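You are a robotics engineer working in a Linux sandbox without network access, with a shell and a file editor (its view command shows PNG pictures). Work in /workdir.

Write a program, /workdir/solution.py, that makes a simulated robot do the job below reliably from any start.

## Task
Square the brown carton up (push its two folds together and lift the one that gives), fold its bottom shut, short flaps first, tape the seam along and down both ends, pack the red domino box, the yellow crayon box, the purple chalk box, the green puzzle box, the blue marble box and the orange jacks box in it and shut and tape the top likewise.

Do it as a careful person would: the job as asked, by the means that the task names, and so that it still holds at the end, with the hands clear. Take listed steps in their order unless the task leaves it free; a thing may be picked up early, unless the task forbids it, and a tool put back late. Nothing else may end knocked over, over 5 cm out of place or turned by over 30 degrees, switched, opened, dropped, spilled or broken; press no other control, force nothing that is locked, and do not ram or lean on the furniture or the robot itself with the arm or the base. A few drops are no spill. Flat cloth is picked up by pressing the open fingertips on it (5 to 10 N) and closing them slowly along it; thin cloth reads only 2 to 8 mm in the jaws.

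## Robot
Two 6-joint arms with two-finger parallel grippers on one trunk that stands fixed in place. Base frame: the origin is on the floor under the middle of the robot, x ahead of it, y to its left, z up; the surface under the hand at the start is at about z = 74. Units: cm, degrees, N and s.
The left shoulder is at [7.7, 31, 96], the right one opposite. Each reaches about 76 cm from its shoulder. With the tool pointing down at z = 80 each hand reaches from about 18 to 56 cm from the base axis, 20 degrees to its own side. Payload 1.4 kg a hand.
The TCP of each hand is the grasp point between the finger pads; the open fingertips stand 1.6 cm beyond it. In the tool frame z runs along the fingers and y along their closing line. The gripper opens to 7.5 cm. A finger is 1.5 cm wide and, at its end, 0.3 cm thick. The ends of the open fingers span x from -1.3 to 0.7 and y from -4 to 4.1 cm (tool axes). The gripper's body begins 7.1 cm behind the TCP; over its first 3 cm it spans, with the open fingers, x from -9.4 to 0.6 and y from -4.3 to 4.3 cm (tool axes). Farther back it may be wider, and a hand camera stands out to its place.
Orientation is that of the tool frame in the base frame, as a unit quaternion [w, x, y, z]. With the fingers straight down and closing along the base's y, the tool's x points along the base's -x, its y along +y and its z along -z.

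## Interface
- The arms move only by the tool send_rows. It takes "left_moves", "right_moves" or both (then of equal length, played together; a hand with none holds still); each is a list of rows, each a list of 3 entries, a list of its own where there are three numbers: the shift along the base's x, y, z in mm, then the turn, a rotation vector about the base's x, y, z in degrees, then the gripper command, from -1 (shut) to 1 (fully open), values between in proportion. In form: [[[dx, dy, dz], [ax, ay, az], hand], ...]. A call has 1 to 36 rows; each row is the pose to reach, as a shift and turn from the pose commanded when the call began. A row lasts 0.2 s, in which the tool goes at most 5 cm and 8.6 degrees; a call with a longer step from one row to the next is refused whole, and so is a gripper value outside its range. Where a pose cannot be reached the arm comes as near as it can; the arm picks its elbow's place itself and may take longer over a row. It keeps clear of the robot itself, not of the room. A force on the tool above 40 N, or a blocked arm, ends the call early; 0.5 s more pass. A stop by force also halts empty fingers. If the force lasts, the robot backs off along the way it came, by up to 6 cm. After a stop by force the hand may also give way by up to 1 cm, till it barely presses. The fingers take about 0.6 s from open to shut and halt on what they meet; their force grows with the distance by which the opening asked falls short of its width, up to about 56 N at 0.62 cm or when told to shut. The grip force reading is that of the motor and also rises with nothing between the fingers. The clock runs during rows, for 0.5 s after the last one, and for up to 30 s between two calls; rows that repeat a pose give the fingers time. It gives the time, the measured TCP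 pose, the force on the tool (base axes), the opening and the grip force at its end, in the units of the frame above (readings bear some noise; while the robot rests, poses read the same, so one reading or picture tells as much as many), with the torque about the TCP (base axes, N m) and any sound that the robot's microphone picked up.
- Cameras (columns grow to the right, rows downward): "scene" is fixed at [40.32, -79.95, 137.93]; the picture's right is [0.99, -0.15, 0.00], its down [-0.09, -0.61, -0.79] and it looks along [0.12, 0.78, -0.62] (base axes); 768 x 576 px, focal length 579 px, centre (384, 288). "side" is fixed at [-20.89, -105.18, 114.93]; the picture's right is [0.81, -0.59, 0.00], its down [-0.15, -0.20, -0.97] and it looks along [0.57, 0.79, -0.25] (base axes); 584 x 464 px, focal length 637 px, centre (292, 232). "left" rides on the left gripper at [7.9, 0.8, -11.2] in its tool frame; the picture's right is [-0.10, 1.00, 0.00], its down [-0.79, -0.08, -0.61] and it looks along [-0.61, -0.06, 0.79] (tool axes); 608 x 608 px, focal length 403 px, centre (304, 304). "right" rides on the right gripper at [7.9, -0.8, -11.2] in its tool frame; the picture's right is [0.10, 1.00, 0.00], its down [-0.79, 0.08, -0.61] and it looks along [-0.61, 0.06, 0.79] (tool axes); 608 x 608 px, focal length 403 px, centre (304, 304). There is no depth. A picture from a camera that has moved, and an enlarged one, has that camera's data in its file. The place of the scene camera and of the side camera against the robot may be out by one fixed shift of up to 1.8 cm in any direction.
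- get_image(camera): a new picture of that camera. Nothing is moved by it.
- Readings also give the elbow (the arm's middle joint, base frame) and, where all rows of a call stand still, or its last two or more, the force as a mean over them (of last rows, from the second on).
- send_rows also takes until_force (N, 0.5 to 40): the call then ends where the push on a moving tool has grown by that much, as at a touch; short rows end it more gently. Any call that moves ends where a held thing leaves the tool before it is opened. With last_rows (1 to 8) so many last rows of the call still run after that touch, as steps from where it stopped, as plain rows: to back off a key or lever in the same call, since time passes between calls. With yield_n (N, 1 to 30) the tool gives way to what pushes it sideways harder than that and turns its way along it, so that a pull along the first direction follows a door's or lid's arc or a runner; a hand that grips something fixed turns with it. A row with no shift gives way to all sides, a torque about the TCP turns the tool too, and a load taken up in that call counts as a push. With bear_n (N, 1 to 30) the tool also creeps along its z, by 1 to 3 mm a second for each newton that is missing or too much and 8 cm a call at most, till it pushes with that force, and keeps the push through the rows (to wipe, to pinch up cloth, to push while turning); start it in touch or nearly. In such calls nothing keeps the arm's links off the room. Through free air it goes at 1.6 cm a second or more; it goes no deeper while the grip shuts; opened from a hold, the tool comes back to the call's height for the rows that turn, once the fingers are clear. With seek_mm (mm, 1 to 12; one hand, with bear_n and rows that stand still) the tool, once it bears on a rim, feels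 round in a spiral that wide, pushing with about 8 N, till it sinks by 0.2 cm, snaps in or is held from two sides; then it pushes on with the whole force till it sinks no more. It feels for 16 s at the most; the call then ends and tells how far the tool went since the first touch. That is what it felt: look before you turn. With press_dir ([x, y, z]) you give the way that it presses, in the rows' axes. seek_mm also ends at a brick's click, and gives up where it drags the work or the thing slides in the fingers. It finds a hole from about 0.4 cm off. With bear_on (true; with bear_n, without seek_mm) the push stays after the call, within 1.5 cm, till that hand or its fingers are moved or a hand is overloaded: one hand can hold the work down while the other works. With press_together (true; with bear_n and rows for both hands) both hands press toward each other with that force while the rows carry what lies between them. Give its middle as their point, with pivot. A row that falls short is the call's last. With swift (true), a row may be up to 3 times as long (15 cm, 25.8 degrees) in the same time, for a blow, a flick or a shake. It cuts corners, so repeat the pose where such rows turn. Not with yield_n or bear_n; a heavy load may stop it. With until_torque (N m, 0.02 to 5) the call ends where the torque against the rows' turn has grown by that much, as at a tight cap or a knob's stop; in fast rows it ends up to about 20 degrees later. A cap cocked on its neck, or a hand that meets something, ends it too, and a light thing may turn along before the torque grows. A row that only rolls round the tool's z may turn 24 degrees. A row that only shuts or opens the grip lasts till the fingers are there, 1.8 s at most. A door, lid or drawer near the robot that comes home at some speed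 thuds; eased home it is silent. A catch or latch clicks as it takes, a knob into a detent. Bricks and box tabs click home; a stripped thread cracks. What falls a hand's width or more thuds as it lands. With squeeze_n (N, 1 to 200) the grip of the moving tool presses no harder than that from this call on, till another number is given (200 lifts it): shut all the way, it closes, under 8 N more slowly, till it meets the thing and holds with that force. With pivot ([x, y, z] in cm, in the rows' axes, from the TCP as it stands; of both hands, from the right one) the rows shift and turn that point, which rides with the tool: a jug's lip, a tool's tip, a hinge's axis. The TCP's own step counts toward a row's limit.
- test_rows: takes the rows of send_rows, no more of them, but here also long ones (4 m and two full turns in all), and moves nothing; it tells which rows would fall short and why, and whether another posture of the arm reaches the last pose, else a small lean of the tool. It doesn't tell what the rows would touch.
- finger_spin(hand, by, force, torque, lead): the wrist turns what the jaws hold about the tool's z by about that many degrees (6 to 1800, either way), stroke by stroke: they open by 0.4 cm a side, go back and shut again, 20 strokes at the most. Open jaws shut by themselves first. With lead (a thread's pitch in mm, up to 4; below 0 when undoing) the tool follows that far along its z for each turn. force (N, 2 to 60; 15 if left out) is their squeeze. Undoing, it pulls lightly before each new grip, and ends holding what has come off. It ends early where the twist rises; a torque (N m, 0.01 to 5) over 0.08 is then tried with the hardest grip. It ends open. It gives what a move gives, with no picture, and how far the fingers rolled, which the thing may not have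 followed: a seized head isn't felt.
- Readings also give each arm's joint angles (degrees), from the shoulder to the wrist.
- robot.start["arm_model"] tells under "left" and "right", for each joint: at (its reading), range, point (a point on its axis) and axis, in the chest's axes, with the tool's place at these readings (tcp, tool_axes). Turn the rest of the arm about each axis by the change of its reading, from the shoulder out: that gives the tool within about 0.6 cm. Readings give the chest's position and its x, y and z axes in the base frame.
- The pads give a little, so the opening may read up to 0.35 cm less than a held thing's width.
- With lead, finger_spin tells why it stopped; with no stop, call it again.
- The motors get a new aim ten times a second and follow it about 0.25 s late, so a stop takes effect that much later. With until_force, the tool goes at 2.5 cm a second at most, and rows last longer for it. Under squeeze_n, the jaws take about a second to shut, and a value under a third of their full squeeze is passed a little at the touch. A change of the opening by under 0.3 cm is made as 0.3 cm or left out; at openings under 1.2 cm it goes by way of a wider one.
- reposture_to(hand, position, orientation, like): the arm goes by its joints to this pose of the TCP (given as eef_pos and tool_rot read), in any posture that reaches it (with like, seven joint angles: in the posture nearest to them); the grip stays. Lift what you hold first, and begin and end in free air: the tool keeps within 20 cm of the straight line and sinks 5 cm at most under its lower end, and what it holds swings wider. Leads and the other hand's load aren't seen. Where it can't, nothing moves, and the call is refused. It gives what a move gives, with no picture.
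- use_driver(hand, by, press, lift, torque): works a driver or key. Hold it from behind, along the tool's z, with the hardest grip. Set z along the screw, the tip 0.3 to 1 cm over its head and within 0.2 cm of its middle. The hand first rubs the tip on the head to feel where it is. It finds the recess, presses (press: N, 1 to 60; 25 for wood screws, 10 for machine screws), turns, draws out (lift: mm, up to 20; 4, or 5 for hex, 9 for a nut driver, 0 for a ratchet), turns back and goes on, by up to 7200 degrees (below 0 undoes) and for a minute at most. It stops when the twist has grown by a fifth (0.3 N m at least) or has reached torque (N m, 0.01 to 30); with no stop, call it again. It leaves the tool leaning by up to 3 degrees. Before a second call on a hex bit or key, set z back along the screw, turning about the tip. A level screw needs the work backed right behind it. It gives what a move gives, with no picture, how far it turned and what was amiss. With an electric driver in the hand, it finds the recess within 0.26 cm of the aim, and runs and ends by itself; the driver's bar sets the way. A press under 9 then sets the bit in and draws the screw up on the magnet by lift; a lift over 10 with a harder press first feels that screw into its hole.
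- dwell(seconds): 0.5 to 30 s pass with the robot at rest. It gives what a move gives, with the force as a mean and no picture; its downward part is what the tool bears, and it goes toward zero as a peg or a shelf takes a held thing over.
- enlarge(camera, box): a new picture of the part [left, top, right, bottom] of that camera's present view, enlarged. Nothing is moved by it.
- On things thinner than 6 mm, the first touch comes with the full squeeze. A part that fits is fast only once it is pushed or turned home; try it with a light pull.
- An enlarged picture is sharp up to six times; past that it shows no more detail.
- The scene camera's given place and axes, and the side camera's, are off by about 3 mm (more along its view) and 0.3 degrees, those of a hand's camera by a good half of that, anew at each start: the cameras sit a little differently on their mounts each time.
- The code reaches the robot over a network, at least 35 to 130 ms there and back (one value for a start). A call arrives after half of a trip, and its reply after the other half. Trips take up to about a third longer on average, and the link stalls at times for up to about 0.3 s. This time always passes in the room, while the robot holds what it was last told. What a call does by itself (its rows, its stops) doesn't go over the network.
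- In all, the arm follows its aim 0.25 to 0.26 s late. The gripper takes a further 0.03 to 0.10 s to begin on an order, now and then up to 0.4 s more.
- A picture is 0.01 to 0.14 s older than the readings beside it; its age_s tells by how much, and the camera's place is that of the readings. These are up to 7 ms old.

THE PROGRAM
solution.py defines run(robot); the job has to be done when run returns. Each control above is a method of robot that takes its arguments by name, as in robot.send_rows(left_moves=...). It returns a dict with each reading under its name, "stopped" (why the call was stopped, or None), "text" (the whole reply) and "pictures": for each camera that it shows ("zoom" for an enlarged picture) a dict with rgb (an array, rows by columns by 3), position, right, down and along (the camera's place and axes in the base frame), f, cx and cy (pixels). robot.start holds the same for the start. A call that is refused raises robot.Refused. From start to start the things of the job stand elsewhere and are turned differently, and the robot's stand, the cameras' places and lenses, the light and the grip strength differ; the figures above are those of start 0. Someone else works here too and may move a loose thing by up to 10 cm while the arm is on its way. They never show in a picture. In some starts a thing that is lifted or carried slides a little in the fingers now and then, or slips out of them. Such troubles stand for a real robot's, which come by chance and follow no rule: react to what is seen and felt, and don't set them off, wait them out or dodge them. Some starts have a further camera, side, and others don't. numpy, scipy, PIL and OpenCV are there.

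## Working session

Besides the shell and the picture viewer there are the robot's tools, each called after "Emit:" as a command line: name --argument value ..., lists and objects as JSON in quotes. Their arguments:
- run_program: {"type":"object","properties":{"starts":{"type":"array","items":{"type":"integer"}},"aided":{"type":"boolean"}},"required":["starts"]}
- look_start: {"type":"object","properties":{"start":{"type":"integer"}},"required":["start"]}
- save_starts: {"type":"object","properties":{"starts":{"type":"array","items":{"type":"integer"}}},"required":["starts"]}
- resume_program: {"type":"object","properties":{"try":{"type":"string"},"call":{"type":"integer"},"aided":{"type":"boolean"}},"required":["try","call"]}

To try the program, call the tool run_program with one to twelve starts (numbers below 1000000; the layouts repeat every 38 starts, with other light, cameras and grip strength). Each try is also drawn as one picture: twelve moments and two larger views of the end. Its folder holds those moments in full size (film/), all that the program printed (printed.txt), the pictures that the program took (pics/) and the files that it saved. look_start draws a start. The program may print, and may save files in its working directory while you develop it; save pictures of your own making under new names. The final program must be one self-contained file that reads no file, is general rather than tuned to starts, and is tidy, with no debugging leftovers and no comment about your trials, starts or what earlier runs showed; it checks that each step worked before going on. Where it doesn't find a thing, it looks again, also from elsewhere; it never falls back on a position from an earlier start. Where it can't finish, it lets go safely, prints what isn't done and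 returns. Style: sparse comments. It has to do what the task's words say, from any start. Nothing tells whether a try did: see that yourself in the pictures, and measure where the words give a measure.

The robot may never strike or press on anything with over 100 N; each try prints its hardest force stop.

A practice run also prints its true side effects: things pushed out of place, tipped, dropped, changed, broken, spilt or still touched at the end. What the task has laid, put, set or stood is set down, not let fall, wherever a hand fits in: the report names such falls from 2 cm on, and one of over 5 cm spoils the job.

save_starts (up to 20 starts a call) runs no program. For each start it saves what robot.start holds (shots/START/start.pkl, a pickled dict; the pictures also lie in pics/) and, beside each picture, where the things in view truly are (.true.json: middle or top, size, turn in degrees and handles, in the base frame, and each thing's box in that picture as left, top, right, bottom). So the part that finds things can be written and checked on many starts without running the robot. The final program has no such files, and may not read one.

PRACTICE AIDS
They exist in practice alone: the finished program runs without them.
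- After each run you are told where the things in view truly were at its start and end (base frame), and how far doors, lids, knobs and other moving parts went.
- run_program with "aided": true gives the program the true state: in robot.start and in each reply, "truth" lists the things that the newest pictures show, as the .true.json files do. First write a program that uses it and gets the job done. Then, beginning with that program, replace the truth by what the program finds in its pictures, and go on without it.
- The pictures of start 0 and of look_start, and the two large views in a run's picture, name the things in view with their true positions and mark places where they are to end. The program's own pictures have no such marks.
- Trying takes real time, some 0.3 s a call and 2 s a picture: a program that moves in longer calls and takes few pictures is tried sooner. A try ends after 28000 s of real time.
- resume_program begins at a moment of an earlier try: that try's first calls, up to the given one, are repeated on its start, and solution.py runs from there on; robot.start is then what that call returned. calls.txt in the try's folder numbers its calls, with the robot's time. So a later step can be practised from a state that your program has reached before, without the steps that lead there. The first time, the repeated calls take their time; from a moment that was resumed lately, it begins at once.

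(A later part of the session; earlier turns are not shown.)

```bash
cd /workdir; cat src2/g_hand.py
```

```text
# ---------------------------------------------------------------- handling

POSTURES = np.array([aim(leaning(rot(Z, way) @ X, lean), rot(Z, spin) @ X) for lean in (0, 15, 30, 45, 60)
                     for way in range(0, 360 if lean else 1, 30) for spin in range(5, 365, 30)])
TOY_SQUEEZE, TOY_WEIGHT, GUN_WEIGHT = 18, 1.2, 4.5


def both(function, *args, **options):
    return {h: function(h, *args, **options) for h in HANDS}


def each(value):
    return {h: value for h in HANDS}


def backed(T, by=1.0):
    """The pose from which a grip is approached."""
    return shifted(T, by * (4.5 * Z - 3.5 * T[:3, 2]))


def toy_grip(size, flip, lean, along, depth):
    """The tool's pose in a toy's frame; the fingers lean away from the camera's side, and reach depth below its top."""
    R = rot(Z, flip) @ aim(leaning(X, lean), -X)
    corner = vec(0.7 if lean > 0 else -1.3, 0, 1.6)
    p = reaching((along, 0, 0), R, vec(-0.3, 0, 1.2))[:3, 3] * (1, 1, 0)
    return pose(p + Z * (max(size[2] - depth, 0.4) - (R @ corner)[2]), R)


class Handler(Lookout):
    """Takes things, puts them down and slides the carton."""

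    def clearance(self, pts, but=()):
        """How far the points keep from the things."""
        near = [(s, T) for name, (s, T) in self.things.items()
                if name not in but and np.linalg.norm(pts - T[:3, 3], axis=1).min() < (12 if name in TOYS else 40)]
        return min([s.clearance(apply(inv(T), pts)).min() for s, T in near], default=9.0)

    def in_the_way(self, shape, T):
        """Whether a thing at this pose lies where the carton needs room."""
        return any(zone.outside(apply(T, shape.rows[:, 0])).min() < 0 for zone in self.zones)

    def ease(self, hand, T, opening, but=()):
        """How well the hand can come to this grip: at least 0 if it can, and 1 with room to spare."""
        arm, stations = self.bot.arm[hand], [T, backed(T, 0.4), backed(T)]
        reach = arm.margin(T, stations[2]) - 2
        if reach < 0:
            return reach - 9
        pts = np.vstack([apply(U, outline(opening)) for U in stations[:2]])
        body = pts[np.tile(outline(opening)[:, 2] < -3, 2)]
        ease = min(1.0, reach / 8, self.clearance(pts, but) - 0.25, body[:, 2].min() - TABLE - 1.5)
        return ease if pts[:, 0].min() > TRUNK_FRONT + 5 else min(ease, arm.from_trunk(arm.ik(T)[0]) - 0.7)

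    def take(self, hand, name, plan, squeeze, width, weight):
        """Grips a thing and lifts it a little. plan() gives the grip in its frame, the opening, and the grip's skew."""
        bot, arm = self.bot, self.bot.arm[hand]
        for _ in range(5):
            grip, opening, skew = plan()
            shape, T = self.things[name]
            bot.jaws(**{hand: opening}, rows=2)
            bot.make_way(hand, T @ skew @ grip)
            bot.travel(hand, backed(T @ skew @ grip))
            bot.settle(hand, tries=1)
            seen = locate([bot.view(hand)], shape, T, 1.5, 10)
            if not seen.sure:
                self.find(name)
                continue
            self.things[name] = shape, seen.T
            if gap(seen.T, T)[0] > 1.2 or gap(seen.T, T)[1] > 8:
                continue
            goal = seen.T @ skew @ grip
            bot.move(**{hand: backed(goal, 0.5)})
            bot.settle(hand, within=0.15)
            bot.move(**{hand: goal}, step=1.0)
            bot.settle(hand, within=0.3, tries=2 * int(bot.miss(hand)[2] < 1.0))
            if np.linalg.norm(bot.miss(hand)) < 0.9:
                bot.jaws(**{hand: 0}, squeeze=squeeze, rows=7)
                if abs(bot.width(hand) - width + 0.1) < 0.5:
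                    slid_by = inv(skew) @ inv(seen.T) @ bot.read(hand)
                    arm.carry(shape, shifted(grip, (slid_by[:3, 3] - grip[:3, 3]) * (1, 0, 1)), weight)
                    self.held[hand] = name, *self.things.pop(name), opening
                    bot.move(**{hand: shifted(goal, 3.5 * Z)}, step=1.2)
                    return
                bot.jaws(**{hand: opening})
            bot.move(**{hand: backed(goal)})
            self.find(name)
        raise Failure(f"the {name} cannot be gripped")

    def release(self, hand, T, opening):
        """Lowers what the hand holds till it rests at T, and opens."""
        bot, arm = self.bot, self.bot.arm[hand]
        goal = T @ arm.grip
        bot.move(**{hand: shifted(goal, 1.5 * Z)}, step=1.5)
        bot.settle(hand, tries=2)
        bot.move(**{hand: goal}, step=0.5)
        arm.weight = 0.0
        bot.press(**{hand: -1.0 * Z}, rows=3)
        bot.press(**{hand: 0 * Z}, rows=1)
        bot.jaws(**{hand: opening}, rows=4)
        name, shape, _, _ = self.held.pop(hand)
        self.things[name] = shape, T
        arm.carry()

    def put(self, hand, T, opening):
        bot, arm = self.bot, self.bot.arm[hand]
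        goal = T @ arm.grip
        bot.make_way(hand, goal)
        bot.travel(hand, shifted(goal, 4.5 * Z), step=2.5)
        self.release(hand, T, opening)
        bot.move(**{hand: backed(goal)}, step=1.5)

    def find(self, name):
        if name == "gun":
            self.search(name, [GUN], HANDS[::-1])
            return
        (a, b, c), before = TOYS[name], self.where(name)
        shapes = [toy(name, size) for size in ((a, b, c), (a, c, b), (b, c, a))]
        self.search(name, shapes, HANDS if before[1, 3] > 0 else HANDS[::-1])
        shape, T = self.things[name]
        self.things[name] = shape, slid(T, (0, 0, 180 * (T[:3, 0] @ before[:3, 0] < 0)))

    def find_fallen(self, name):
        self.find(name)

    def let_go(self):
        """Eases off, sets down what the hands hold, and looks for what has slipped out of them."""
        bot, fallen = self.bot, []
        for hand, arm in bot.arm.items():
            if hand in self.held:
                bot.jaws(**{hand: 0})
                if bot.width(hand) < 1.0:
                    name, shape, _, _ = self.held.pop(hand)
                    T = bot.read(hand) @ inv(arm.grip)
                    self.things[name] = shape, placed(T[0, 3], T[1, 3], yaw_of(T))
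                    fallen.append(name)
            if hand not in self.held:
                arm.carry()
                bot.jaws(**{hand: max(bot.width(hand), 3.0 * (bot.width(hand) > 0.1))})
            arm.goal, arm.trim = bot.read(hand), np.zeros(6)
            bot.press(**{hand: 0 * Z})
        for hand in HANDS:
            bot.back_off(hand)
        for name in fallen:
            self.find_fallen(name)
        for hand, (_, _, T, opening) in list(self.held.items()):
            self.put(hand, T, opening)

    def toy_grips(self, hand, name):
        """Ways to grip the toy, the best first: their merit, the grip, the opening and the skew."""
        (shape, T), found = self.things[name], []
        size, arm = shape.size, self.bot.arm[hand]
        for twist, tilt in ((0, 0), (12, 0), (-12, 0), (0, 9), (0, -9), (12, 9), (-12, 9), (12, -9), (-12, -9)):
            skew = pose(Z * 3 * sind(abs(tilt)), rot(Z, twist) @ rot(X, tilt))
            for flip, lean, along, depth in product((0, 180), (-15, 0, 15, 30, 42, 52), (0, -1, 1), (2.6, 1.6)):
                grip = toy_grip(size, flip, lean, along * (size[0] / 2 - 2.2), depth)
                if arm.margin(T @ skew @ grip) < 2:
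                    continue
                for spare in (2.2, 1.3)[:1 + (twist == 0)]:
                    opening = min(7.5, size[1] + spare + abs(twist) / 20)
                    ease = self.ease(hand, T @ skew @ grip, opening, [name])
                    cost = abs(twist) / 30 + abs(tilt) / 20 + abs(lean) / 150 + 0.2 * abs(along) - 0.15 * (depth + spare)
                    if ease > -0.4:
                        found.append((min(ease, 0.7) * (1 if ease > 0 else 5) - cost, grip, opening, skew))
            if len(found) > 30 and max(f[0] for f in found) > 1:
                break
        return sorted(found, key=lambda f: -f[0])

    def poking(self, hand, points, but):
        """The hand's poses, all turned alike, with a shut fingertip on each of the points; or None."""
        arm = self.bot.arm[hand]
        away = unit((np.mean(points, 0) - arm.base) * (1, 1, 0))
        for least, lean, spin in product((5, 0.5), (20, 32, 42, 50, 56, 62), (0, 80, -80)):
            R = aim(leaning(away, lean), rot(Z, spin) @ -away)
            poses = [reaching(p, R, vec(0.7 * cosd(spin), 0, 1.6)) for p in points]
            body = np.vstack([apply(T, outline(0.0)[outline(0.0)[:, 2] < -3]) for T in poses])
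            if arm.margin(*poses, shifted(poses[0], 2.5 * Z)) > least:
                trunk = min(arm.from_trunk(arm.ik(T)[0]) for T in poses)
                if body[:, 2].min() > TABLE + 2 and self.clearance(body, but) > 0.8 and trunk > 1:
                    return poses
        return None

    def drag(self, paths, force):
        """Presses the fingertips down on something, and draws it along by their friction."""
        bot = self.bot
        bot.move(**{h: shifted(path[0], 1.3 * Z) for h, path in paths.items()})
        bot.settle(*paths, tries=1)
        bot.move(**{h: path[0] for h, path in paths.items()}, push={h: -force * Z for h in paths}, rows=4)
        bot.move(**{h: path[1:] + path[-1:] for h, path in paths.items()}, step=0.9)
        lags = {h: -bot.miss(h) * (1, 1, 0) for h in paths}
        bot.move(**{h: shifted(path[-1], lags[h]) for h, path in paths.items()}, rows=3)
        bot.move(**{h: path[-1] for h, path in paths.items()}, rows=2)
        bot.move(**{h: shifted(path[-1], 4.5 * Z) for h, path in paths.items()}, push={h: 0 * Z for h in paths}, rows=5)

    def draw_near(self, name):
        """Drags a toy closer that lies beyond a grip, or over onto its face if it stands on a narrow side."""
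        bot, (shape, T) = self.bot, self.things[name]
        hand = min(HANDS, key=lambda h: np.linalg.norm(bot.arm[h].base - T[:3, 3]))
        home = unit((bot.arm[hand].base - T[:3, 3]) * (1, 1, 0))
        ways = [far * rot(Z, a) @ home for far in (9, 6) for a in (0, 25, -25, 50, -50)]
        if shape.size != TOYS[name]:
            ways = [side * (shape.size[2] + 1) * T[:3, 1] for side in (1, -1)]
        way = max(ways, key=lambda d: min(2.0, *(self.clearance(self.corners(name) + t * d, [name]) for t in (0.5, 1))))
        top = T[:3, 3] + shape.size[2] * Z + 0.5 * home
        path = self.poking(hand, [top, top + way], [name])
        expect(path, f"the {name} box is out of reach")
        bot.jaws(**{hand: 0}, rows=2)
        bot.make_way(hand, path[0])
        bot.travel(hand, shifted(path[0], 4 * Z + 3 * home))
        self.drag({hand: path}, 4)
        self.things[name] = shape, shifted(T, way)
        self.find(name)

    def free_places(self, name, xs, ys, yaws, zones=()):
        """Poses on the table for a thing, each with its distance from the others and from the zones."""
        shape, places = self.things[name][0], []
        rim = shape.rows[::2, 0]
        for x, y, yaw in product(xs, ys, yaws):
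            T = placed(x, y, yaw)
            pts = apply(T, rim)
            if self.table.inset(pts) > 1.0 and all(zone.outside(pts).min() > 0.7 for zone in zones):
                places.append((self.clearance(pts, [name]), T))
        return places

    def move_toy(self, name, places):
        """Brings a toy to the first of these places that a hand can serve."""
        for _ in range(4):
            options = sorted(((g[0] + 0.2 * (h == "left"), h, *g[1:]) for h in HANDS for g in self.toy_grips(h, name)),
                             key=lambda o: -o[0])[:40]
            choice = next(((o, T) for least in (0.7, 0) for first in (options[:8], options[8:]) for T in places()
                           for o in first if self.ease(o[1], T @ o[2], o[3], [name]) >= least), None)
            if choice is None:
                self.draw_near(name)
                continue
            (_, hand, grip, opening, skew), target = choice
            planned = self.things[name]

            def plan():
                off = gap(self.where(name), planned[1])
                if self.things[name][0] is not planned[0] or off[0] > 1.2 or off[1] > 8:
                    raise Moved(f"the {name} box has moved")
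                return grip, opening, skew

            self.take(hand, name, plan, TOY_SQUEEZE, planned[0].size[1], TOY_WEIGHT)
            return self.put(hand, target, opening)
        raise Failure(f"the {name} box cannot be moved")

    def approach(self, **poses):
        """Brings the hands near the carton, and makes sure that it is still where it was."""
        self.bot.make_way(*next(iter(poses.items())))
        for hand, T in poses.items():
            self.bot.travel(hand, T)
        shape, T = self.things["carton"]
        views = [self.bot.view("scene", T[:3, 3] + shape.middle * Z, 28)] + [self.bot.view(h) for h in poses]
        near, far = locate(views, shape, T, 1, 4), locate(views, shape, T, 10, 12)
        if far.fair and far.merit > near.merit - 0.05:
            if gap(T, far.T)[0] > 1.6 or gap(T, far.T)[1] > 5:
                self.things["carton"] = shape, far.T
                raise Moved("the carton has moved")

    def lay_out(self, place):
        """Drags the flat carton to a place, with its length across the robot."""
        for _ in range(8):
            T = self.where("carton")
            turn = wrap(-90 - yaw_of(T))
            if np.linalg.norm(T[:2, 3] - place) < 2 and abs(turn) < 5:
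                return
            frames = [blend(T, placed(*place, yaw_of(T) + np.clip(turn, -65, 65)), t) for t in np.linspace(0, 1, 7)]
            for bearing in (125, 100, 145):
                way = frames[3][:3, :3].T @ rot(Z, bearing) @ X
                paths = {h: self.poking(h, [apply(F, r * way + 0.9 * Z) for F in frames], ["carton"])
                         for h, r in (("left", 10), ("right", -8.5))}
                if all(paths.values()):
                    break
            expect(all(paths.values()), "the hands cannot reach the carton")
            self.bot.jaws(left=0, right=0, rows=2)
            self.approach(**{h: shifted(path[0], 4.5 * Z) for h, path in paths.items()})
            self.drag(paths, 3.5)
            self.things["carton"] = FLAT, frames[-1]
            self.see_carton(reach=3, turn=12, free=HANDS)
        raise Failure("the carton does not slide")

    def fingering(self, hand, frames, normal, half, height):
        """The hand's poses, one for each frame of the carton, with a fingertip on the middle of this face."""
        arm, top = self.bot.arm[hand], self.things["carton"][0].corners[:, 2].max()
        pts = outline(0.0) - FINGERTIP
        far = np.linalg.norm(pts, axis=1)
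        middle = blend(frames[0], frames[-1], 0.5)
        choices = []
        for follow in (1.0, 0.5, 0.0)[:1 + 2 * (gap(frames[0], frames[-1])[1] > 10)]:
            poses, scores = [], []
            for T in frames:
                R = rot(Z, (1 - follow) * wrap(yaw_of(middle) - yaw_of(T))) @ POSTURES
                p = pts @ R.transpose(0, 2, 1)
                z = p[..., 2] + height
                out = -np.where((far < 2.5) & (z < top), p @ normal, 9).min(1)
                room = np.minimum(np.maximum(p @ normal + out[:, None], z - top), z)
                scores.append((room / np.minimum(far, 9).clip(1))[:, far > 2.5].min(1))
                poses.append((R, np.outer(half + out, normal) + height * Z))
            for i, score in enumerate(np.min(scores, 0)):
                if score > 0.08:
                    choices.append((min(score, 0.4), [T @ reaching(p[i], R[i]) for T, (R, p) in zip(frames, poses)]))
        best = (-np.inf, None)
        for score, path in sorted(choices, key=lambda c: -c[0]):
            if 50 * score + 15 < best[0]:
                break
            above = shifted(path[0], 5 * Z + 2.5 * frames[0][:3, :3] @ normal)
            after = shifted(path[-1], 2.5 * frames[-1][:3, :3] @ normal)
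            merit = 50 * score + min(15, arm.margin(path[0], path[-1])) - 3 * abs(path[0][2, 2] + 0.8)
            if merit > best[0] and arm.margin(above, *path) > 2:
                qs = [arm.ik(T)[0] for T in (above, *path, after)]
                room = min(self.clearance(apply(T, outline(0.0)), ["carton"]) for T in path)
                if np.abs(np.diff(qs, axis=0)).max() < 60 and min(map(arm.from_trunk, qs)) > 1:
                    best = max(best, (merit + 10 * min(0, room - 1), path), key=lambda b: b[0])
        return best[1]

    def clamp(self, normal, goal):
        """One stroke: presses the fingertips on two opposite faces and takes the carton to the goal."""
        bot, (shape, T) = self.bot, self.things["carton"]
        half = (vec(LONG, WIDE, 0) + BOARD) @ np.abs(normal)
        count = 1 + int(np.ceil(max(gap(T, goal)[1] / 23, gap(T, goal)[0] / 12, 1)))
        frames = [blend(T, goal, t) for t in np.linspace(0, 1, count)]
        normals = {"left": normal, "right": -normal}
        paths = {h: self.fingering(h, frames, n, half, shape.middle - 0.7) for h, n in normals.items()}
        if not all(paths.values()):
            return False

        def outward(hand, i):
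            return frames[i][:3, :3] @ normals[hand]

        def hands(i, out, up=0.0):
            return {h: shifted(paths[h][i], out * outward(h, i) + up * Z) for h in HANDS}

        def squeeze(i):
            return {h: -6 * outward(h, i) for h in HANDS}

        bot.jaws(left=0, right=0, rows=2)
        self.approach(**hands(0, 2.5, 5))
        bot.move(**hands(0, 1.5), step=1.5)
        bot.settle(*HANDS)
        bot.move(**hands(0, 0), push=squeeze(0), rows=6)
        out = np.mean([bot.miss(h) @ outward(h, 0) for h in HANDS])
        for i in range(1, count if abs(out) < 1.3 else 0):
            self.things["carton"] = shape, frames[i]
            bot.move(**hands(i, out), push=squeeze(i), step=1.0, turn=4)
        i = -1 if abs(out) < 1.3 else 0
        if i:
            bot.move(**{h: shifted(U, -bot.miss(h) * (1, 1, 0)) for h, U in hands(i, out).items()}, rows=3)
        bot.move(**hands(i, out + 0.5), push=each(0 * Z), rows=4)
        bot.move(**{h: [hands(i, 2.5)[h], hands(i, 2.5, 5)[h]] for h in HANDS}, step=1.5)
        self.see_carton(reach=3, turn=12, free=HANDS)
        return True

    def slide(self, place, half_turn=False, within=(1.5, 4.0)):
        """Slides the carton to a place, with its length across the robot."""
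        shape, T = self.things["carton"]
        turn = (120 - yaw_of(T)) % 360 - 30 if half_turn else wrap(-90 - yaw_of(T), 180)
        for count in range(10):
            T = self.where("carton")
            slack = 1 + 0.4 * np.clip(count - 3 * half_turn, 0, 3)
            if np.linalg.norm(T[:2, 3] - place) < slack * within[0] and abs(turn) < slack * within[1]:
                self.things["carton"] = shape, T if T[1, 0] < 0 else slid(T, (0, 0, 180))
                return
            strokes = []
            for normal, most in product((X, -X, Y, -Y)[:4 if shape.roll % 180 else 2], (46, 32, 18)):
                bearing = wrap(yaw_of(T) + atand(normal[1], normal[0]) - 90)
                step = np.clip(bearing + turn, -most, most) - bearing
                if abs(bearing) < 62 and (abs(turn - step) < max(abs(turn) - 8, 0.1) or abs(turn) < within[1]):
                    strokes.append((abs(turn - step) + abs(bearing) / 10, normal, step))
            strokes.sort(key=lambda s: s[0])
            goals = [(n, placed(*(T[:2, 3] + t * (place - T[:2, 3])), yaw_of(T) + step))
                     for t in (1, 0.5) for _, n, step in strokes]
            expect(any(self.clamp(*g) for g in goals), "the hands cannot reach round the carton")
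            turn -= wrap(yaw_of(self.where("carton")) - yaw_of(T))
        raise Failure("the carton does not slide")
```

```bash
cd /workdir; cat src2/f_look.py src2/h_gun.py; sed -n '/class Arm/,$p' src2/a_kin.py
```

```text
# ---------------------------------------------------------------- finding things

# the colour that gives a thing away, its height and the size of its patch
MARKS = {"carton": ("card", 0.5, 20), "gun": ("tape", 4, 8), **{c: (c, 0.7 * s[2], 4) for c, s in TOYS.items()}}
BENCH = np.array([(x, y, TABLE + 2) for x in (32, 44, 56) for y in range(-50, 40, 12)], float)


class Lookout:
    """Knows where the things are."""

    def __init__(self, robot):
        self.bot = Bot(robot)
        self.things, self.held, self.table_views, self.zones = self.bot.obstacles, {}, [], []
        self.table = self.gun_home = None

    def where(self, name):
        return self.things[name][1]

    def corners(self, name):
        shape, T = self.things[name]
        return apply(T, shape.corners)

    def glance(self, hand, target, away=34.0, side=None, steep=65):
        """A view of the target from the hand's camera, or None if the arm cannot get one."""
        bot, arm, choices = self.bot, self.bot.arm[hand], []
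        home = unit((arm.base - target) * (1, 1, 0) if side is None else side)
        for rise, bearing, far in product((75, 60, 45, 33), (0, -35, 35), (1, 1.3)):
            side = rot(Z, bearing) @ home
            T = watching(target, target + far * away * (side * cosd(rise) + Z * sind(rise)), side)
            q, margin = arm.ik(T)
            if margin > 5 and bot.room(hand, q) > 4:
                choices.append((abs(rise - steep) + abs(bearing) / 3 + 50 * far, T))
        if not choices:
            return None
        bot.travel(hand, min(choices, key=lambda c: c[0])[1])
        return bot.view(hand)

    def scan(self, view, name, shapes):
        """The best sighting of the thing among the patches of its colour, or None."""
        colour, height, size = MARKS[name]
        others = [(s, T) for n, (s, T) in self.things.items() if n in ("gun", "sign") and n != name]
        found = []
        for p in spots(view, colour, height, size, 4):
            taken = any(s.clearance(apply(inv(T), p + 2 * Z)) < 1 for s, T in others)
            if not taken and (name not in TOYS or self.table is None or self.table.inset([p]) > -4):
                found += [locate([view], shape, pose(p), 2 + size / 3, 90 if name in TOYS else 180) for shape in shapes]
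        return max((s for s in found if s.sure), key=lambda s: s.merit, default=None)

    def sweep(self, hands, near):
        """Views of the table: the scene camera's, then the hands', nearest first."""
        self.bot.stand_back(BENCH if near is None else near + 6 * np.vstack([np.eye(3), -np.eye(3)[:2]]))
        yield self.bot.view("scene", vec(46, 8, TABLE) if near is None else near, 32)
        yield self.bot.view("scene")
        targets = [(h, vec(x, y * self.bot.arm[h].side, TABLE)) for h in hands for y in (15, 55, 35, -5) for x in (42, 62)]
        if near is not None:
            targets = [(hands[0], near)] + sorted(targets, key=lambda t: np.linalg.norm(t[1] - near))
        for hand, target in targets:
            self.bot.stand_back(target[None], [h for h in HANDS if h != hand])
            view = self.glance(hand, target)
            if view:
                yield view

    def search(self, name, shapes, hands=HANDS):
        near = self.where(name)[:3, 3] if name in self.things else None
        for view in self.sweep(hands, near):
            seen = self.scan(view, name, shapes)
            if seen:
                self.things[name] = seen.shape, seen.T
                return view
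        raise Failure(f"the {name} is not to be found")

    def see_carton(self, shapes=None, guess=None, reach=1.5, turn=5.0, free=(), views=()):
        """Finds the carton near the guess, in the likeliest of these shapes. The free hands may go and look."""
        bot = self.bot
        shapes, guess = shapes or [self.things["carton"][0]], self.where("carton") if guess is None else guess
        middle = guess[:3, 3] + shapes[0].middle * Z
        bot.stand_back(apply(guess, shapes[0].corners[::3]), free)
        views = [bot.view("scene", middle, 21 + reach), *views]

        def best(reach, turn):
            return max((locate(views, shape, guess, reach, turn) for shape in shapes), key=lambda s: s.merit)

        seen = best(reach, turn)
        if not seen.sure or seen.share < 0.8 or seen.doubt > 0.15:
            idle = [h for h in HANDS if not np.any(bot.arm[h].push) and all(v.camera != h for v in views)]
            views += filter(None, (self.glance(h, middle, 40) if h in free else bot.view(h) for h in idle))
            seen = best(reach, turn)
        if not seen.fair or seen.merit < 0.8:
            views[0] = bot.view("scene", middle, 36)
            near, far = best(reach, turn), best(14, 60)
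            if far.fair and (not seen.fair or far.merit > near.merit + 0.1):
                seen = far
        expect(seen.fair, "the carton is not to be seen as it should be")
        self.things["carton"] = seen.shape, seen.T
        return views

    def calibrate(self):
        """Takes the flat carton as a target, to learn where the hands and the cameras truly are."""
        bot = self.bot
        for _ in range(3):
            self.search("carton", [FLAT])
            bot.stand_back(self.corners("carton")[::3])
            T = self.where("carton")
            views = [bot.view("scene", T[:3, 3], 26)]
            sign = locate([bot.view("scene")], SIGN, pose(T[:3, 3] + 24 * X), 26, 45)
            if sign.sure:
                self.things["sign"] = SIGN, sign.T
            for hand in HANDS:
                for U in viewpoints(bot, hand, T[:3, 3], 8):
                    bot.travel(hand, U)
                    views.append(bot.view(hand))
                bot.stand_back(self.corners("carton")[::3], [hand])
            views.append(bot.view("scene", T[:3, 3], 26))
            fits = [(v, resect(v, FLAT, T, 2 if v.camera == "scene" else 6)) for v in views]
            fits = [(v, cov) for v, cov in fits if cov is not None]
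            T, misfit = adjust(bot, fits, T)
            good = [v.camera for (v, _), m in zip(fits, misfit) if m < 6]
            if good.count("scene") == 2 and min(good.count(h) for h in HANDS) >= 5:
                break
        else:
            raise Failure("the cameras and the arms do not agree")
        for h, arm in bot.arm.items():
            arm.goal, arm.turning = bot.read(h), bot.joints(h)
        for view in views:
            view.T = bot.lens(view)
        self.things["carton"], self.table_views = (FLAT, T), views[::2]

    def survey(self):
        bot = self.bot
        bot.stand_back(BENCH)
        whole, close = bot.view("scene"), bot.view("scene", vec(48, 14, TABLE), 30)
        if "sign" in self.things:
            self.things["sign"] = SIGN, locate([whole], SIGN, self.where("sign"), 4, 4).T
        looks = [self.glance("right", vec(x, y, TABLE), 40) for x, y in ((58, -58), (38, -62))]
        looks = [v for v in looks if v]
        self.table, self.table_views = Tabletop(self.table_views + [whole] + looks), []
        for name, views in [("gun", looks + [whole])] + [(colour, [close, whole]) for colour in TOYS]:
            shape = GUN if name == "gun" else toy(name, TOYS[name])
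            seen = next(filter(None, (self.scan(v, name, [shape]) for v in views)), None)
            if seen:
                self.things[name] = shape, seen.T
            else:
                self.search(name, [shape], HANDS[::-1] if name == "gun" else HANDS)
        self.gun_home = self.where("gun")


# ---------------------------------------------------------------- the tape gun

TAPING_GRIP = pose(HANDLE, aim(leaning(X, 15), X))
CARRYING_GRIPS = [reaching((along, HANDLE[1], 0.7), aim(leaning(way * X, lean), -X), vec(0.7 * (way > 0) - 1.3 * (way < 0), 0, 1.6))
                  for lean, way in ((15, 1), (28, 1), (40, 1), (50, 1), (0, 1), (15, -1)) for along in (-9.5, -11.5, -14)]


class Gunner(Handler):
    """Moves the tape gun, and lays tape with it."""

    def carrying_grip(self, *poses):
        for least in (0.5, 0):
            for grip in CARRYING_GRIPS:
                clear = GUN.parts[0].outside(apply(grip, outline(2.2))).min() > 0.3
                if clear and all(self.ease("right", T @ grip, 5.5, ["gun"]) >= least for T in poses):
                    return grip
        return None

    def move_gun(self, T):
        def plan():
            grip = self.carrying_grip(self.where("gun"), T)
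            expect(grip is not None, "the tape gun is out of reach")
            return grip, 5.5, np.eye(4)

        self.take("right", "gun", plan, 200, 2.2, GUN_WEIGHT)
        self.put("right", T, 5.5)
        self.see_gun()

    def see_gun(self):
        seen = locate([self.bot.view("right")], GUN, self.where("gun"), 3, 15)
        if seen.sure:
            self.things["gun"] = GUN, seen.T
        else:
            self.find("gun")

    def gun_ready(self, T, least=0.0):
        return self.ease("right", T @ TAPING_GRIP, 5.5, ["gun"]) >= least and not self.in_the_way(GUN, T)

    def stage_gun(self):
        """Lays the gun out of the way, turned so that the wrist can take it for taping."""
        for _ in range(3):
            now = self.where("gun")
            if self.gun_ready(now):
                return
            places = self.free_places("gun", np.arange(32, 66, 3), np.arange(-76, -44, 3), (10, 22, 35, -110, -125), self.zones)
            places.sort(key=lambda p: gap(p[1], now)[0] + gap(p[1], now)[1] / 8 - 3 * min(p[0], 4))
            T = next((T for least in (0.9, 0.3) for room, T in places
                      if room > 1.5 and self.gun_ready(T, least) and self.carrying_grip(now, T) is not None), None)
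            expect(T is not None, "there is no place within reach for the tape gun")
            self.move_gun(T)
        raise Failure("the tape gun cannot be laid ready")

    def return_gun(self):
        for _ in range(3):
            if self.gun_home is None:
                return
            off = gap(*(T @ pose((-4, -1, 0)) for T in (self.where("gun"), self.gun_home)))
            if off[0] < 2 and off[1] < 10:
                return
            self.move_gun(self.gun_home)
        raise Failure("the tape gun is not back in its place")

    def pick_gun(self):
        def plan():
            if not self.gun_ready(self.where("gun")):
                raise Moved("the tape gun has moved")
            return TAPING_GRIP, 5.5, np.eye(4)

        self.take("right", "gun", plan, 200, 2.2, GUN_WEIGHT)
        self.sit_gun(self.bot.arm["right"].grip)

    def rest_gun(self):
        self.put("right", *self.held["right"][2:])
        self.see_gun()

    def sit_gun(self, grip):
        self.bot.arm["right"].carry(GUN, grip, GUN_WEIGHT, apply(inv(grip), ROLLER))

    def see_gun_held(self):
        """Sees how the gun, held upright, sits between the pads."""
        bot, arm = self.bot, self.bot.arm["right"]
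        views = [bot.view("right")]
        tool = bot.read("right")
        guess = tool @ inv(arm.grip)
        views.append(bot.view("scene", guess[:3, 3], 20))

        def slip(T, x):
            return nudged(tool, x) @ inv(tool) @ T

        def fit(x, z, turn):
            start = slip(guess, vec(x, 0, z, 0, turn, 0))
            return Sighting(views, GUN, start, (1.2, 0.8, 0.5, 0.3, 0.2), slip, (0.5, 0.15, 0.5, 1.5, 5, 1.5))

        seen = max((fit(*x) for x in product((0, -1.2, 1.2), (0, -0.8, 0.8), (0, -7, 7, -16, 16))),
                   key=lambda s: s.share + min(s.count, 80) / 200 - 0.01 * gap(s.T, guess)[1])
        expect(seen.share > 0.5 and seen.count > 25, "the tape gun is not to be seen in the hand")
        self.sit_gun(inv(seen.T) @ tool)

    def strip(self, B, force, midway):
        """Rolls tape up the right end wall and along the seam to past its middle. B lies amid the upper hinges."""
        bot, arm, u = self.bot, self.bot.arm["right"], B[:3, 0]
        wall, top, aside = LONG + BOARD + 0.9, 1.3, 0.0

        def roller_at(x, z, tilt):
            down, axle = leaning(-u, tilt), np.cross(u, Z)
            R = np.column_stack([down, np.cross(axle, down), axle])
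            return reaching(apply(B, (x, aside, z)), R, ROLLER) @ arm.grip

        def go(x, z, tilt=12, push=(0, 0), step=0.6, rows=2, steer=0.6):
            nonlocal aside
            pushes = {"right": push[0] * u + push[1] * Z, "left": bot.arm["left"].push[2] * Z - 0.6 * push[0] * u}
            bot.move(right=roller_at(x, z, tilt), push=pushes, step=step, turn=4, rows=rows)
            at = apply(inv(B), bot.tip("right"))
            aside = np.clip(aside - steer * at[1], -2, 2)
            return at

        def up_the_wall():
            go(wall + 2.5, -6.2, step=1.5, steer=0)
            bot.settle("right")
            bot.heard = ""
            edge, ahead = go(wall, -6.2, push=(-1, 0))[0], 0.0
            for z, share in ((-6.4, 0.6), (-6.4, 1), (-4.6, 1), (-3, 1), (-1.6, 1), (-0.5, 0.9), (top - 0.9, 0.7)):
                at = go(np.clip(edge, wall - 2, wall + 2), z - ahead, push=(-share * force, share * (z < 0)))
                if at[2] > 0:
                    break
                edge, ahead = at[0], np.clip(ahead + 0.7 * (at[2] - z) * (z > -6), -1, 2)
            expect(abs(edge - wall) < 2, "the roller is not on the carton's wall")
            return edge

        bot.travel("right", roller_at(wall + 6, -5, 12), step=2.5)
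        self.see_gun_held()
        for shift in (0, 1.5, -3):
            B, aside = B @ pose(shift * Y), 0.0
            edge = up_the_wall()
            if "rip" in bot.heard:
                go(edge - 0.2, top + 1.1, push=(-0.5, 0))
                go(edge - 2.1, top + 0.9)
                at = go(edge - 2.1, top, push=(-1, -force - 1), rows=5)
                for x, tilt in ((8.5, 15), (6.5, 15), (4.5, 15), (2, 22), (0, 25), (-2, 25)):
                    expect(at[2] > -1.5, "the roller is not on the carton")
                    if x == 2:
                        midway()
                    rips = bot.heard.count("rip")
                    at = go(x, np.clip(at[2], top - 1, top + 1), tilt, push=(-1.5, -force - 3))
                    force = min(force + (bot.heard.count("rip") == rips), 8)
                go(at[0], at[2], 30, steer=0, rows=4)
                go(at[0], at[2] + 4, 35, steer=0, step=1)
                go(8, 10, 30, step=2, steer=0)
                break
            go(edge, -1, steer=0)
            go(edge + 2.5, -1, steer=0, step=1)
        go(19, 7, 20, step=2, steer=0)
        self.see_gun_held()

    def tape_seen(self, B, views):
        """How far tape runs from the top's right edge: down the end wall, and along the seam."""
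        runs = []
        for way, normal, length in ((-Z, X, 7), (-X, Z, 21.5)):
            steps = np.arange(0.8, length, 0.5)
            line = apply(B, (LONG + BOARD) * X + steps[:, None, None] * way + np.outer((-4.5, -1.1, 1.1, 4.5), Y))
            taped = np.zeros(len(steps), bool)
            for view in views:
                if unit(apply(inv(B), view.T[:3, 3]) - LONG * X) @ normal > 0.15:
                    pixels = view.project(line)
                    tint = np.log(view.sample(view.rgb, pixels) + 0.01) @ (1, 0, -1)
                    card = np.where(view.sample(view.free, pixels[:, ::3]) > 0.99, tint[:, ::3], 9).min(1)
                    middle = np.where(view.sample(view.free, pixels[:, 1:3]) > 0.99, tint[:, 1:3], 0).max(1)
                    taped |= (middle > card + 0.2) & (card > 0.1)
            bare = ~(taped[:-1] | taped[1:])
            runs.append(steps[np.append(bare, True).argmax()])
        return runs
```

```bash
cd /workdir; cat dev/ed.py; cat exp/dev2.py; cat mk.sh dry.sh; nproc; free -g | head -2
```

```text
def sub(f,a,b,n=1):
    f=f if '/' in f else next(x for x in __import__('glob').glob('/workdir/src2/'+f+'_*.py'))
    s=open(f).read(); assert a in s,(f,a); open(f,'w').write(s.replace(a,b) if n==0 else s.replace(a,b,n))
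def between(f,a,b,new):
    f=f if '/' in f else next(x for x in __import__('glob').glob('/workdir/src2/'+f+'_*.py'))
    s=open(f).read(); i=s.index(a); k=s.index(b,i+1) if b else len(s); open(f,'w').write(s[:i]+new+s[k:])

# ---- development helpers
import json, pickle, time, os, traceback
np.set_printoptions(precision=2, suppress=True, linewidth=200)
_LOG = open('log.txt', 'a'); _TR = open('trace.txt', 'a'); _JL = open('joints.pk', 'ab'); DRY = False; _J = [None]; _N = [0]; _T = {}; _T0 = time.time()
def log(*a):
    print(*a, file=_LOG, flush=True)
def origin(skip=()):
    skip=(*skip,'creep')
    fs = [f for f in traceback.extract_stack() if f.filename.endswith('solution.py') and not f.name.startswith(('_', '<', 'origin')) and f.name not in skip]
    return '>'.join(f'{f.name}:{f.lineno}' for f in fs[-2:])
class Counter:
    def __init__(self, robot, n=0):
        self._r, self.n, self.start, self.Refused = robot, n, robot.start, robot.Refused
    def __getattr__(self, name):
        f = getattr(self._r, name)
        def g(**k):
            self.n += 1; r = f(**k)
            if not DRY and name in ('send_rows', 'dwell') and _J[0]:
                b = _J[0].bot; old, b.last = b.last, r
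                pickle.dump((self.n, name, k, {h: (a.nominal.ik(a.sent)[0], b.joints(h), a.way.copy(), a.trim.copy(), a.push.copy(), a.weight) for h, a in b.arm.items()}), _JL); _JL.flush(); b.last = old
            if r.get('truth') and r.get('pictures'): _T.update({t['name']: dict(t, n=self.n) for t in r['truth']})
            return r
        return g
class _P(pickle.Pickler):
    def persistent_id(self, o):
        if isinstance(o, type) and globals().get(o.__name__) is o and o.__module__ == Bot.__module__: return o.__name__
        if isinstance(o, Counter): return 'robot'
class _U(pickle.Unpickler):
    def persistent_load(self, k): return self.robot if k == 'robot' else globals()[k]
def checkpoint(j, name):
    if DRY: log('#', name); return
    with open(name + '.ck', 'wb') as f: _P(f).dump((j.bot.robot.n, _N[0], j))
    log(f'CHECKPOINT {name} call {j.bot.robot.n} t {j.bot.last["clock"]} real {time.time()-_T0:.0f}')
def begin(robot, ck=None):
    rob = Counter(robot)
    if ck is None: _J[0] = Job(rob)
    else:
        u = _U(open('/workdir/runs/' + ck + '.ck', 'rb')); u.robot = rob; rob.n, _N[0], _J[0] = u.load()
        for a in _J[0].bot.arm.values(): a.__dict__.setdefault('lag', np.array([-STICTION, STICTION]))
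    return _J[0]
def fresh(): return {k: t for k, t in _T.items() if t['n'] >= _J[0].bot.robot.n - 3}
def flaps(T): return {''.join(w[0] for w in k.split()[2:]): t['now'] for k, t in T.items() if k.startswith('brown carton') and 'now' in t}
def cshort(T=None):
    T = fresh() if T is None else T; f = flaps(T); c = T.get('brown carton'); w = f.get('lw', f.get('rw', 180 - f['bw'] if 'bw' in f else None))
    return (f"{c['centre']} yaw {c['yaw']} tilt {c['tilt']}" if c else '-') + f' wall {w} ' + ' '.join(f'{k}={v:.0f}' for k, v in sorted(f.items()) if k.endswith('f') and abs(v) > 2)
def keep(v, tag):
    _N[0] += 1; name = f's{_N[0]:03d}_{tag}_{v.camera}'; cv2.imwrite(name + '.png', v.raw[..., ::-1]); j = _J[0]
    with open(name + '.pk', 'wb') as f: _P(f).dump(dict(T=v.T, f=v.f, c=v.centre, free=np.packbits(v.free > .5), gains=j.bot.gains.get(v.camera), things={k: t for k, t in j.things.items()}, truth=fresh(), camera=v.camera))
_view = Bot.view
def _viewed(self, camera, around=None, radius=0.0, picture=None):
    picture = picture or self.picture(camera, around, radius); v = _view(self, camera, picture=picture); v.raw = picture['rgb']
    if not DRY: keep(v, origin(('view', 'glance', 'sweep', 'snap')).split('>')[-1].split(':')[0])
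    return v
Bot.view = _viewed
def snap(tag='', cam='side', around=None, r=24):
    j = _J[0]; b = j.bot
    if DRY: return
    if cam == 'side' and not hasattr(b, 'side'):
        try: b.side = b.robot.get_image(camera='side')['pictures']['side']
        except Exception: b.side = None
    if cam == 'side' and b.side is None: cam = 'scene'
    around = j.where('carton')[:3, 3] + 11 * Z if around is None else np.asarray(around, float)
    if cam == 'side':
        old, b.scene = b.scene, b.side; whole = View(b.side, camera_pose(b.side)); b.scene = old
        H, W = whole.free.shape; s = whole.f * r / np.linalg.norm(around - whole.T[:3, 3]); uv = whole.project(around)
        p = b.robot.enlarge(camera='side', box=[int(c) for c in (max(0, uv[0] - s * 4 / 3), max(0, uv[1] - s), min(W, uv[0] + s * 4 / 3), min(H, uv[1] + s))])['pictures']['zoom']
    else: p = b.picture(cam, around, r)
    _N[0] += 1; cv2.imwrite(f's{_N[0]:03d}_{tag}_snap.png', p['rgb'][..., ::-1]); log('  TRUE', tag, cshort())
def brief(tag, hands=HANDS):
    b = _J[0].bot; log(f"  {tag} " + ' | '.join(f"{h[0]} {b.tip(h).round(1)} e{b.miss(h).round(1)} w{b.width(h)}" for h in hands))
def show(T): return f'({T[0,3]:.1f},{T[1,3]:.1f},{yaw_of(T):.0f})'
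_send = Bot.send
def _sent(self, rows, opening=None, **o):
    why = _send(self, rows, opening, **o)
    if not DRY:
        print(self.robot.n, origin(('play', 'move', 'press')), *[f"{h[0]} {self.tip(h).round(1)} e{self.miss(h).round(1)} r{gap(self.read(h), self.goal(h))[1]:.0f} w{self.width(h)}" + (f" p{self.arm[h].push.round(0)}" if np.any(self.arm[h].push) else '') for h in HANDS if h in rows or np.any(self.arm[h].push)], *[l for l in self.last['text'].splitlines() if l.startswith('heard')], file=_TR, flush=True)
    if why: log('  !! STOP', origin(('play', 'move', 'press', 'settle', 'travel')), why[:130])
    return why
Bot.send = _sent
_play = Bot.play
def _played(self, poses, push=None, **o):
    for h, path in poses.items():
        ms = [self.arm[h].ik(T) for T in path]; i = int(np.argmin([m[1] for m in ms]))
        if ms[i][1] < -1: log('  !! REACH', origin(('play', 'move', 'press', 'settle')), h, path[i][:3, 3], ms[i][0].round(0), round(ms[i][1], 1))
    return _play(self, poses, push, **o)
Bot.play = _played
_see = Lookout.see_carton
def _seen(self, shapes=None, guess=None, *a, **k):
    g = self.where('carton') if guess is None else guess; views = _see(self, shapes, guess, *a, **k); sh, T = self.things['carton']
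    if not DRY:
        s = Sighting(views, sh, T, (.2,)); log(f'  see {origin(("see_carton",))} {show(g)}->{show(T)} r{sh.roll} w{sh.wall} n{s.count} sh{s.share:.2f} sc{s.score:.2f} v{len(views)} |', cshort())
    return views
Lookout.see_carton = _seen
_adjust = adjust
def adjust(bot, fits, T):
    U, m = _adjust(bot, fits, T); log('  cal', ''.join(v.camera[0] for v, _ in fits), m.round(0).astype(int), show(U), bot.arm['left'].offset.round(1), bot.arm['right'].offset.round(1)); return U, m
def true_of(name):
    return next((t for k, t in _T.items() if k.startswith(name if name != 'gun' else 'red tape gun') and (name == 'gun' or k.endswith('box'))), None)
def report(j):
    out = []
    for k, (s, T) in j.things.items():
        t = true_of(k) if k in TOYS or k == 'gun' else None
        if t and k == 'gun': T = T @ pose((-4.0, -.8, 0))
        out.append(f'{k}{show(T)}' + (f'e{(T[:2,3]-t["centre"][:2]).round(1)}{wrap(yaw_of(T)-t["yaw"],180):.0f}' if t else ''))
    log('  ', ' '.join(out))
_Failure_init = Failure.__init__
def _failing(self, *a):
    _Failure_init(self, *a); log('  !! FAIL', origin(('expect', 'play', 'move', 'press', 'settle')), str(a[0])[:100] if a else '')
Failure.__init__ = _failing
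_run = run
def run(robot):
    try: main(robot)
    except Exception as e:
        log('ABORT', repr(e)[:200], [(f.name, f.lineno) for f in traceback.extract_tb(e.__traceback__)][1:])
        if not DRY and 'carton' in _J[0].things: snap('abort', r=30)
def watch(fn, every=1, split=0, r=24):
    """after each move made by the function fn: log the truth and keep a picture"""
    old = Bot.move; k = [0]
    def move(self, *a, **o):
        hands = [h for h in HANDS if h in o]; line = sys._getframe(1).f_lineno
        if sys._getframe(1).f_code.co_name != fn: return old(self, *a, **o)
        parts = [o]
        if split and all(isinstance(o[h], list) for h in hands): parts = [{**o, **{h: o[h][i] for h in hands}} for i in range(len(o[hands[0]]))]
        elif split and not any(isinstance(o[h], list) for h in hands) and any(np.any(self.arm[h].push) for h in hands):
            n = max(1, int(max(gap(self.goal(h), o[h])[0] for h in hands) / split)); parts = [{**o, **{h: blend(self.goal(h), o[h], (i + 1) / n) for h in hands}} for i in range(n)]
        for p in parts:
            old(self, *a, **p)
            if not DRY and any(np.any(self.arm[h].push) for h in HANDS):
                k[0] += 1
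                if k[0] % every == 0: snap(f'{fn}{line}', r=r); brief('    ')
    Bot.move = move
import sys
def watch2(fn, r=26, parts=3):
    """after each move made by fn (lists of waypoints in a few parts): log the truth and keep a picture"""
    old = Bot.move
    def move(self, *a, **o):
        if sys._getframe(1).f_code.co_name != fn or DRY: return old(self, *a, **o)
        hands = [h for h in HANDS if h in o]; n = max(len(o[h]) if isinstance(o[h], list) else 1 for h in hands)
        for ix in np.array_split(np.arange(n), min(parts, n)):
            old(self, *a, **{**o, **{h: [o[h][i] for i in ix] for h in hands if isinstance(o[h], list)}})
            snap(f'{fn}{sys._getframe(1).f_lineno}', r=r); brief('    ', hands)
    Bot.move = move

_tape_seen = Gunner.tape_seen
def _tseen(self, B, view):
    r = [6, 22] if DRY else _tape_seen(self, B, view); log('  tape', np.round(r, 1), 'rips', self.bot.heard.count('rip'), 'snap' in self.bot.heard); return r
Gunner.tape_seen = _tseen
_held = Gunner.see_gun_held
def _hseen(self):
    if DRY: return
    a = self.bot.arm['right']; g = a.grip; _held(self); G = self.bot.read('right') @ inv(a.grip); t = true_of('gun')
    log('  held', difference(g, a.grip).round(1), 'mid', apply(G, (-4, -.8, 2.9)).round(1), 'tilt %.0f' % np.degrees(np.arccos(G[2, 2])), t and (t['centre'], t['tilt']))
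Gunner.see_gun_held = _hseen
def toys(j, n):
    t = true_of(n)
    if t: log('  TOY', n, apply(inv(j.where('carton')), t['centre']).round(1), round(wrap(t['yaw'] - yaw_of(j.where('carton')), 180)), t['tilt'])
#!/bin/bash
# usage: mk.sh exp/file.py  -> solution.py = src2/*.py + dev2 + file
cd /workdir; cat src2/*.py exp/dev2.py "$@" > solution.py; python3 -m py_compile solution.py && echo built
#!/bin/bash
cd /workdir; python3 dev/dry.py "$@" 2>&1 | cut -c1-210 | awk '/^[0-9]+:/{printf "\n%s %s ",$1,($0 ~ /\{.+\}/)?substr($0,index($0,"{")):""; next}{gsub(/  !! /,""); printf "| %s ",substr($0,1,130)}' | cut -c1-330; echo
2
               total        used        free      shared  buff/cache   available
Mem:               3           0           3           0           0           3
```

```bash
cd /workdir; sed -n '/^class Linkage/,$p' src2/a_kin.py; grep -n "^def \|^class " src2/a_kin.py src2/b_see.py src2/e_cal.py
```

```text
class Linkage:
    """An arm's kinematics, with the errors of its joints' zeros and of its place."""

    def __init__(self, hand):
        self.side = 1.0 if hand == "left" else -1.0
        self.offset, self.shift = np.zeros(6), np.zeros(3)

    @property
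    def base(self):
        return vec(6, 30 * self.side, 96) + self.shift

    def chain(self, q):
        """Shoulder, elbow, wrist pitch joint, wrist centre and the tool's pose."""
        s, q = self.side, q + self.offset
        yaw = rot(Z, -s * q[0])
        shoulder = self.base + 2 * yaw[:, 0]
        elbow = shoulder + UPPER * yaw @ vec(sind(q[1]), 0, cosd(q[1]))
        a = q[1] + q[2] - FORE_BEND
        pitch = elbow + FORE * yaw @ vec(sind(a), 0, cosd(a))
        Rp = yaw @ rot(Y, q[1] + q[2] + q[3] - 180)
        wrist = pitch - WRIST * Rp[:, 2]
        R = Rp @ rot(X, s * (q[4] - 90)) @ rot(Z, s * q[5]) @ DOWN
        return shoulder, elbow, pitch, wrist, pose(wrist + R @ TCP_FROM_WRIST, R)

    def fk(self, q):
        return self.chain(q)[4]

    def ik(self, T):
        """Joint angles, and their margin in degrees to the nearest limit (negative: out of reach)."""
        s = self.side
        w = T[:3, 3] - T[:3, :3] @ TCP_FROM_WRIST - self.base
        yaw = atand(w[1], w[0])
        M = rot(Z, -yaw) @ T[:3, :3] @ DOWN
        roll = -np.degrees(np.arcsin(np.clip(M[1, 2], -1, 1)))
        pitch, spin = atand(M[0, 2], M[2, 2]), atand(M[1, 0], M[1, 1])
        r, h = np.hypot(w[0], w[1]) - 2 + WRIST * sind(pitch), w[2] + WRIST * cosd(pitch)
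        d = np.hypot(r, h)
        bend = np.degrees(np.arccos(np.clip((d * d - UPPER ** 2 - FORE ** 2) / (2 * UPPER * FORE), -1, 1)))
        q2 = atand(r, h) - atand(FORE * sind(bend), UPPER + FORE * cosd(bend))
        q3 = bend + FORE_BEND
        q = vec(-s * yaw, q2, q3, pitch + 180 - q2 - q3, 90 + s * roll, s * spin) - self.offset
        return q, min((q - Q_LOW).min(), (Q_HIGH - q).min(), 6 * (UPPER + FORE - 0.4 - d))

    def margin(self, *poses):
        return min(self.ik(T)[1] for T in poses)

    def give(self, q, force, point):
        """The degrees by which the joints give while they exert this force at a point of the tool."""
        s = self.side
        shoulder, elbow, pitch, wrist, T = self.chain(q)
        across = rot(Z, -s * q[0])[:, 1]
        axes = [-s * Z, across, across, across, s * np.cross(across, unit(pitch - wrist)), -s * T[:3, 2]]
        places = [self.base, shoulder, elbow, pitch, wrist, wrist]
        torque = np.einsum("ij,ij->i", axes, np.cross(apply(T, point) - places, force)) / 100
        return np.degrees(torque / STIFFNESS)

    def eased(self, T, point=FINGERTIP, margin=3.0):
        """The pose, pitched about a point of the tool by as little as its reach asks for."""
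        p = apply(T, point)
        across = np.cross(Z, apply(T, -TCP_FROM_WRIST) - self.base)
        best = None
        for deg in sorted(np.arange(-30, 61.0), key=abs):
            U = turned(T, rot(across, -deg), p)
            m = self.margin(U)
            if m >= margin:
                return U
            if best is None or m > best[0] + 0.2:
                best = m, U
        return best[1]
src2/a_kin.py:28:class Failure(Exception):
src2/a_kin.py:32:class Moved(Failure):
src2/a_kin.py:36:def expect(condition, complaint):
src2/a_kin.py:41:def vec(*a):
src2/a_kin.py:45:def unit(v):
src2/a_kin.py:49:def sind(a):
src2/a_kin.py:53:def cosd(a):
src2/a_kin.py:57:def atand(y, x):
src2/a_kin.py:61:def wrap(a, period=360.0):
src2/a_kin.py:65:def rot(axis, deg):
src2/a_kin.py:69:def from_rotvec(deg):
src2/a_kin.py:73:def to_rotvec(R):
src2/a_kin.py:77:def pose(p=(0, 0, 0), R=np.eye(3)):
src2/a_kin.py:83:def inv(T):
src2/a_kin.py:87:def apply(T, pts):
src2/a_kin.py:91:def shifted(T, d):
src2/a_kin.py:95:def turned(T, R, about):
src2/a_kin.py:99:def blend(A, B, t):
src2/a_kin.py:104:def gap(A, B):
src2/a_kin.py:108:def aim(z, x):
src2/a_kin.py:115:def placed(x, y, yaw, z=TABLE):
src2/a_kin.py:119:def yaw_of(T):
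src2/a_kin.py:123:def nudged(T, x):
src2/a_kin.py:128:def leaning(toward, deg):
src2/a_kin.py:133:def reaching(p, R, point=FINGERTIP):
src2/a_kin.py:138:class Linkage:
src2/b_see.py:14:class Prism:
src2/b_see.py:37:def block(xs, ys, zs, colour, T=np.eye(4)):
src2/b_see.py:42:def disc(centre, radius, zs, colour):
src2/b_see.py:47:class Shape:
src2/b_see.py:85:class View:
src2/b_see.py:189:def robust_fit(residuals, x, scale, prior=None):
src2/b_see.py:202:def slid(T, x):
src2/b_see.py:207:class Sighting:
src2/b_see.py:233:def locate(views, shape, guess, reach, turn):
src2/b_see.py:258:def from_above(view, colour, height=0.0):
src2/b_see.py:265:def spots(view, colour, height, size, count):
src2/b_see.py:272:class Tabletop:
src2/e_cal.py:10:def difference(A, B):
src2/e_cal.py:15:def resect(view, shape, T, swing):
src2/e_cal.py:39:def viewpoints(bot, hand, target, count):
src2/e_cal.py:61:def adjust(bot, fits, T):
```

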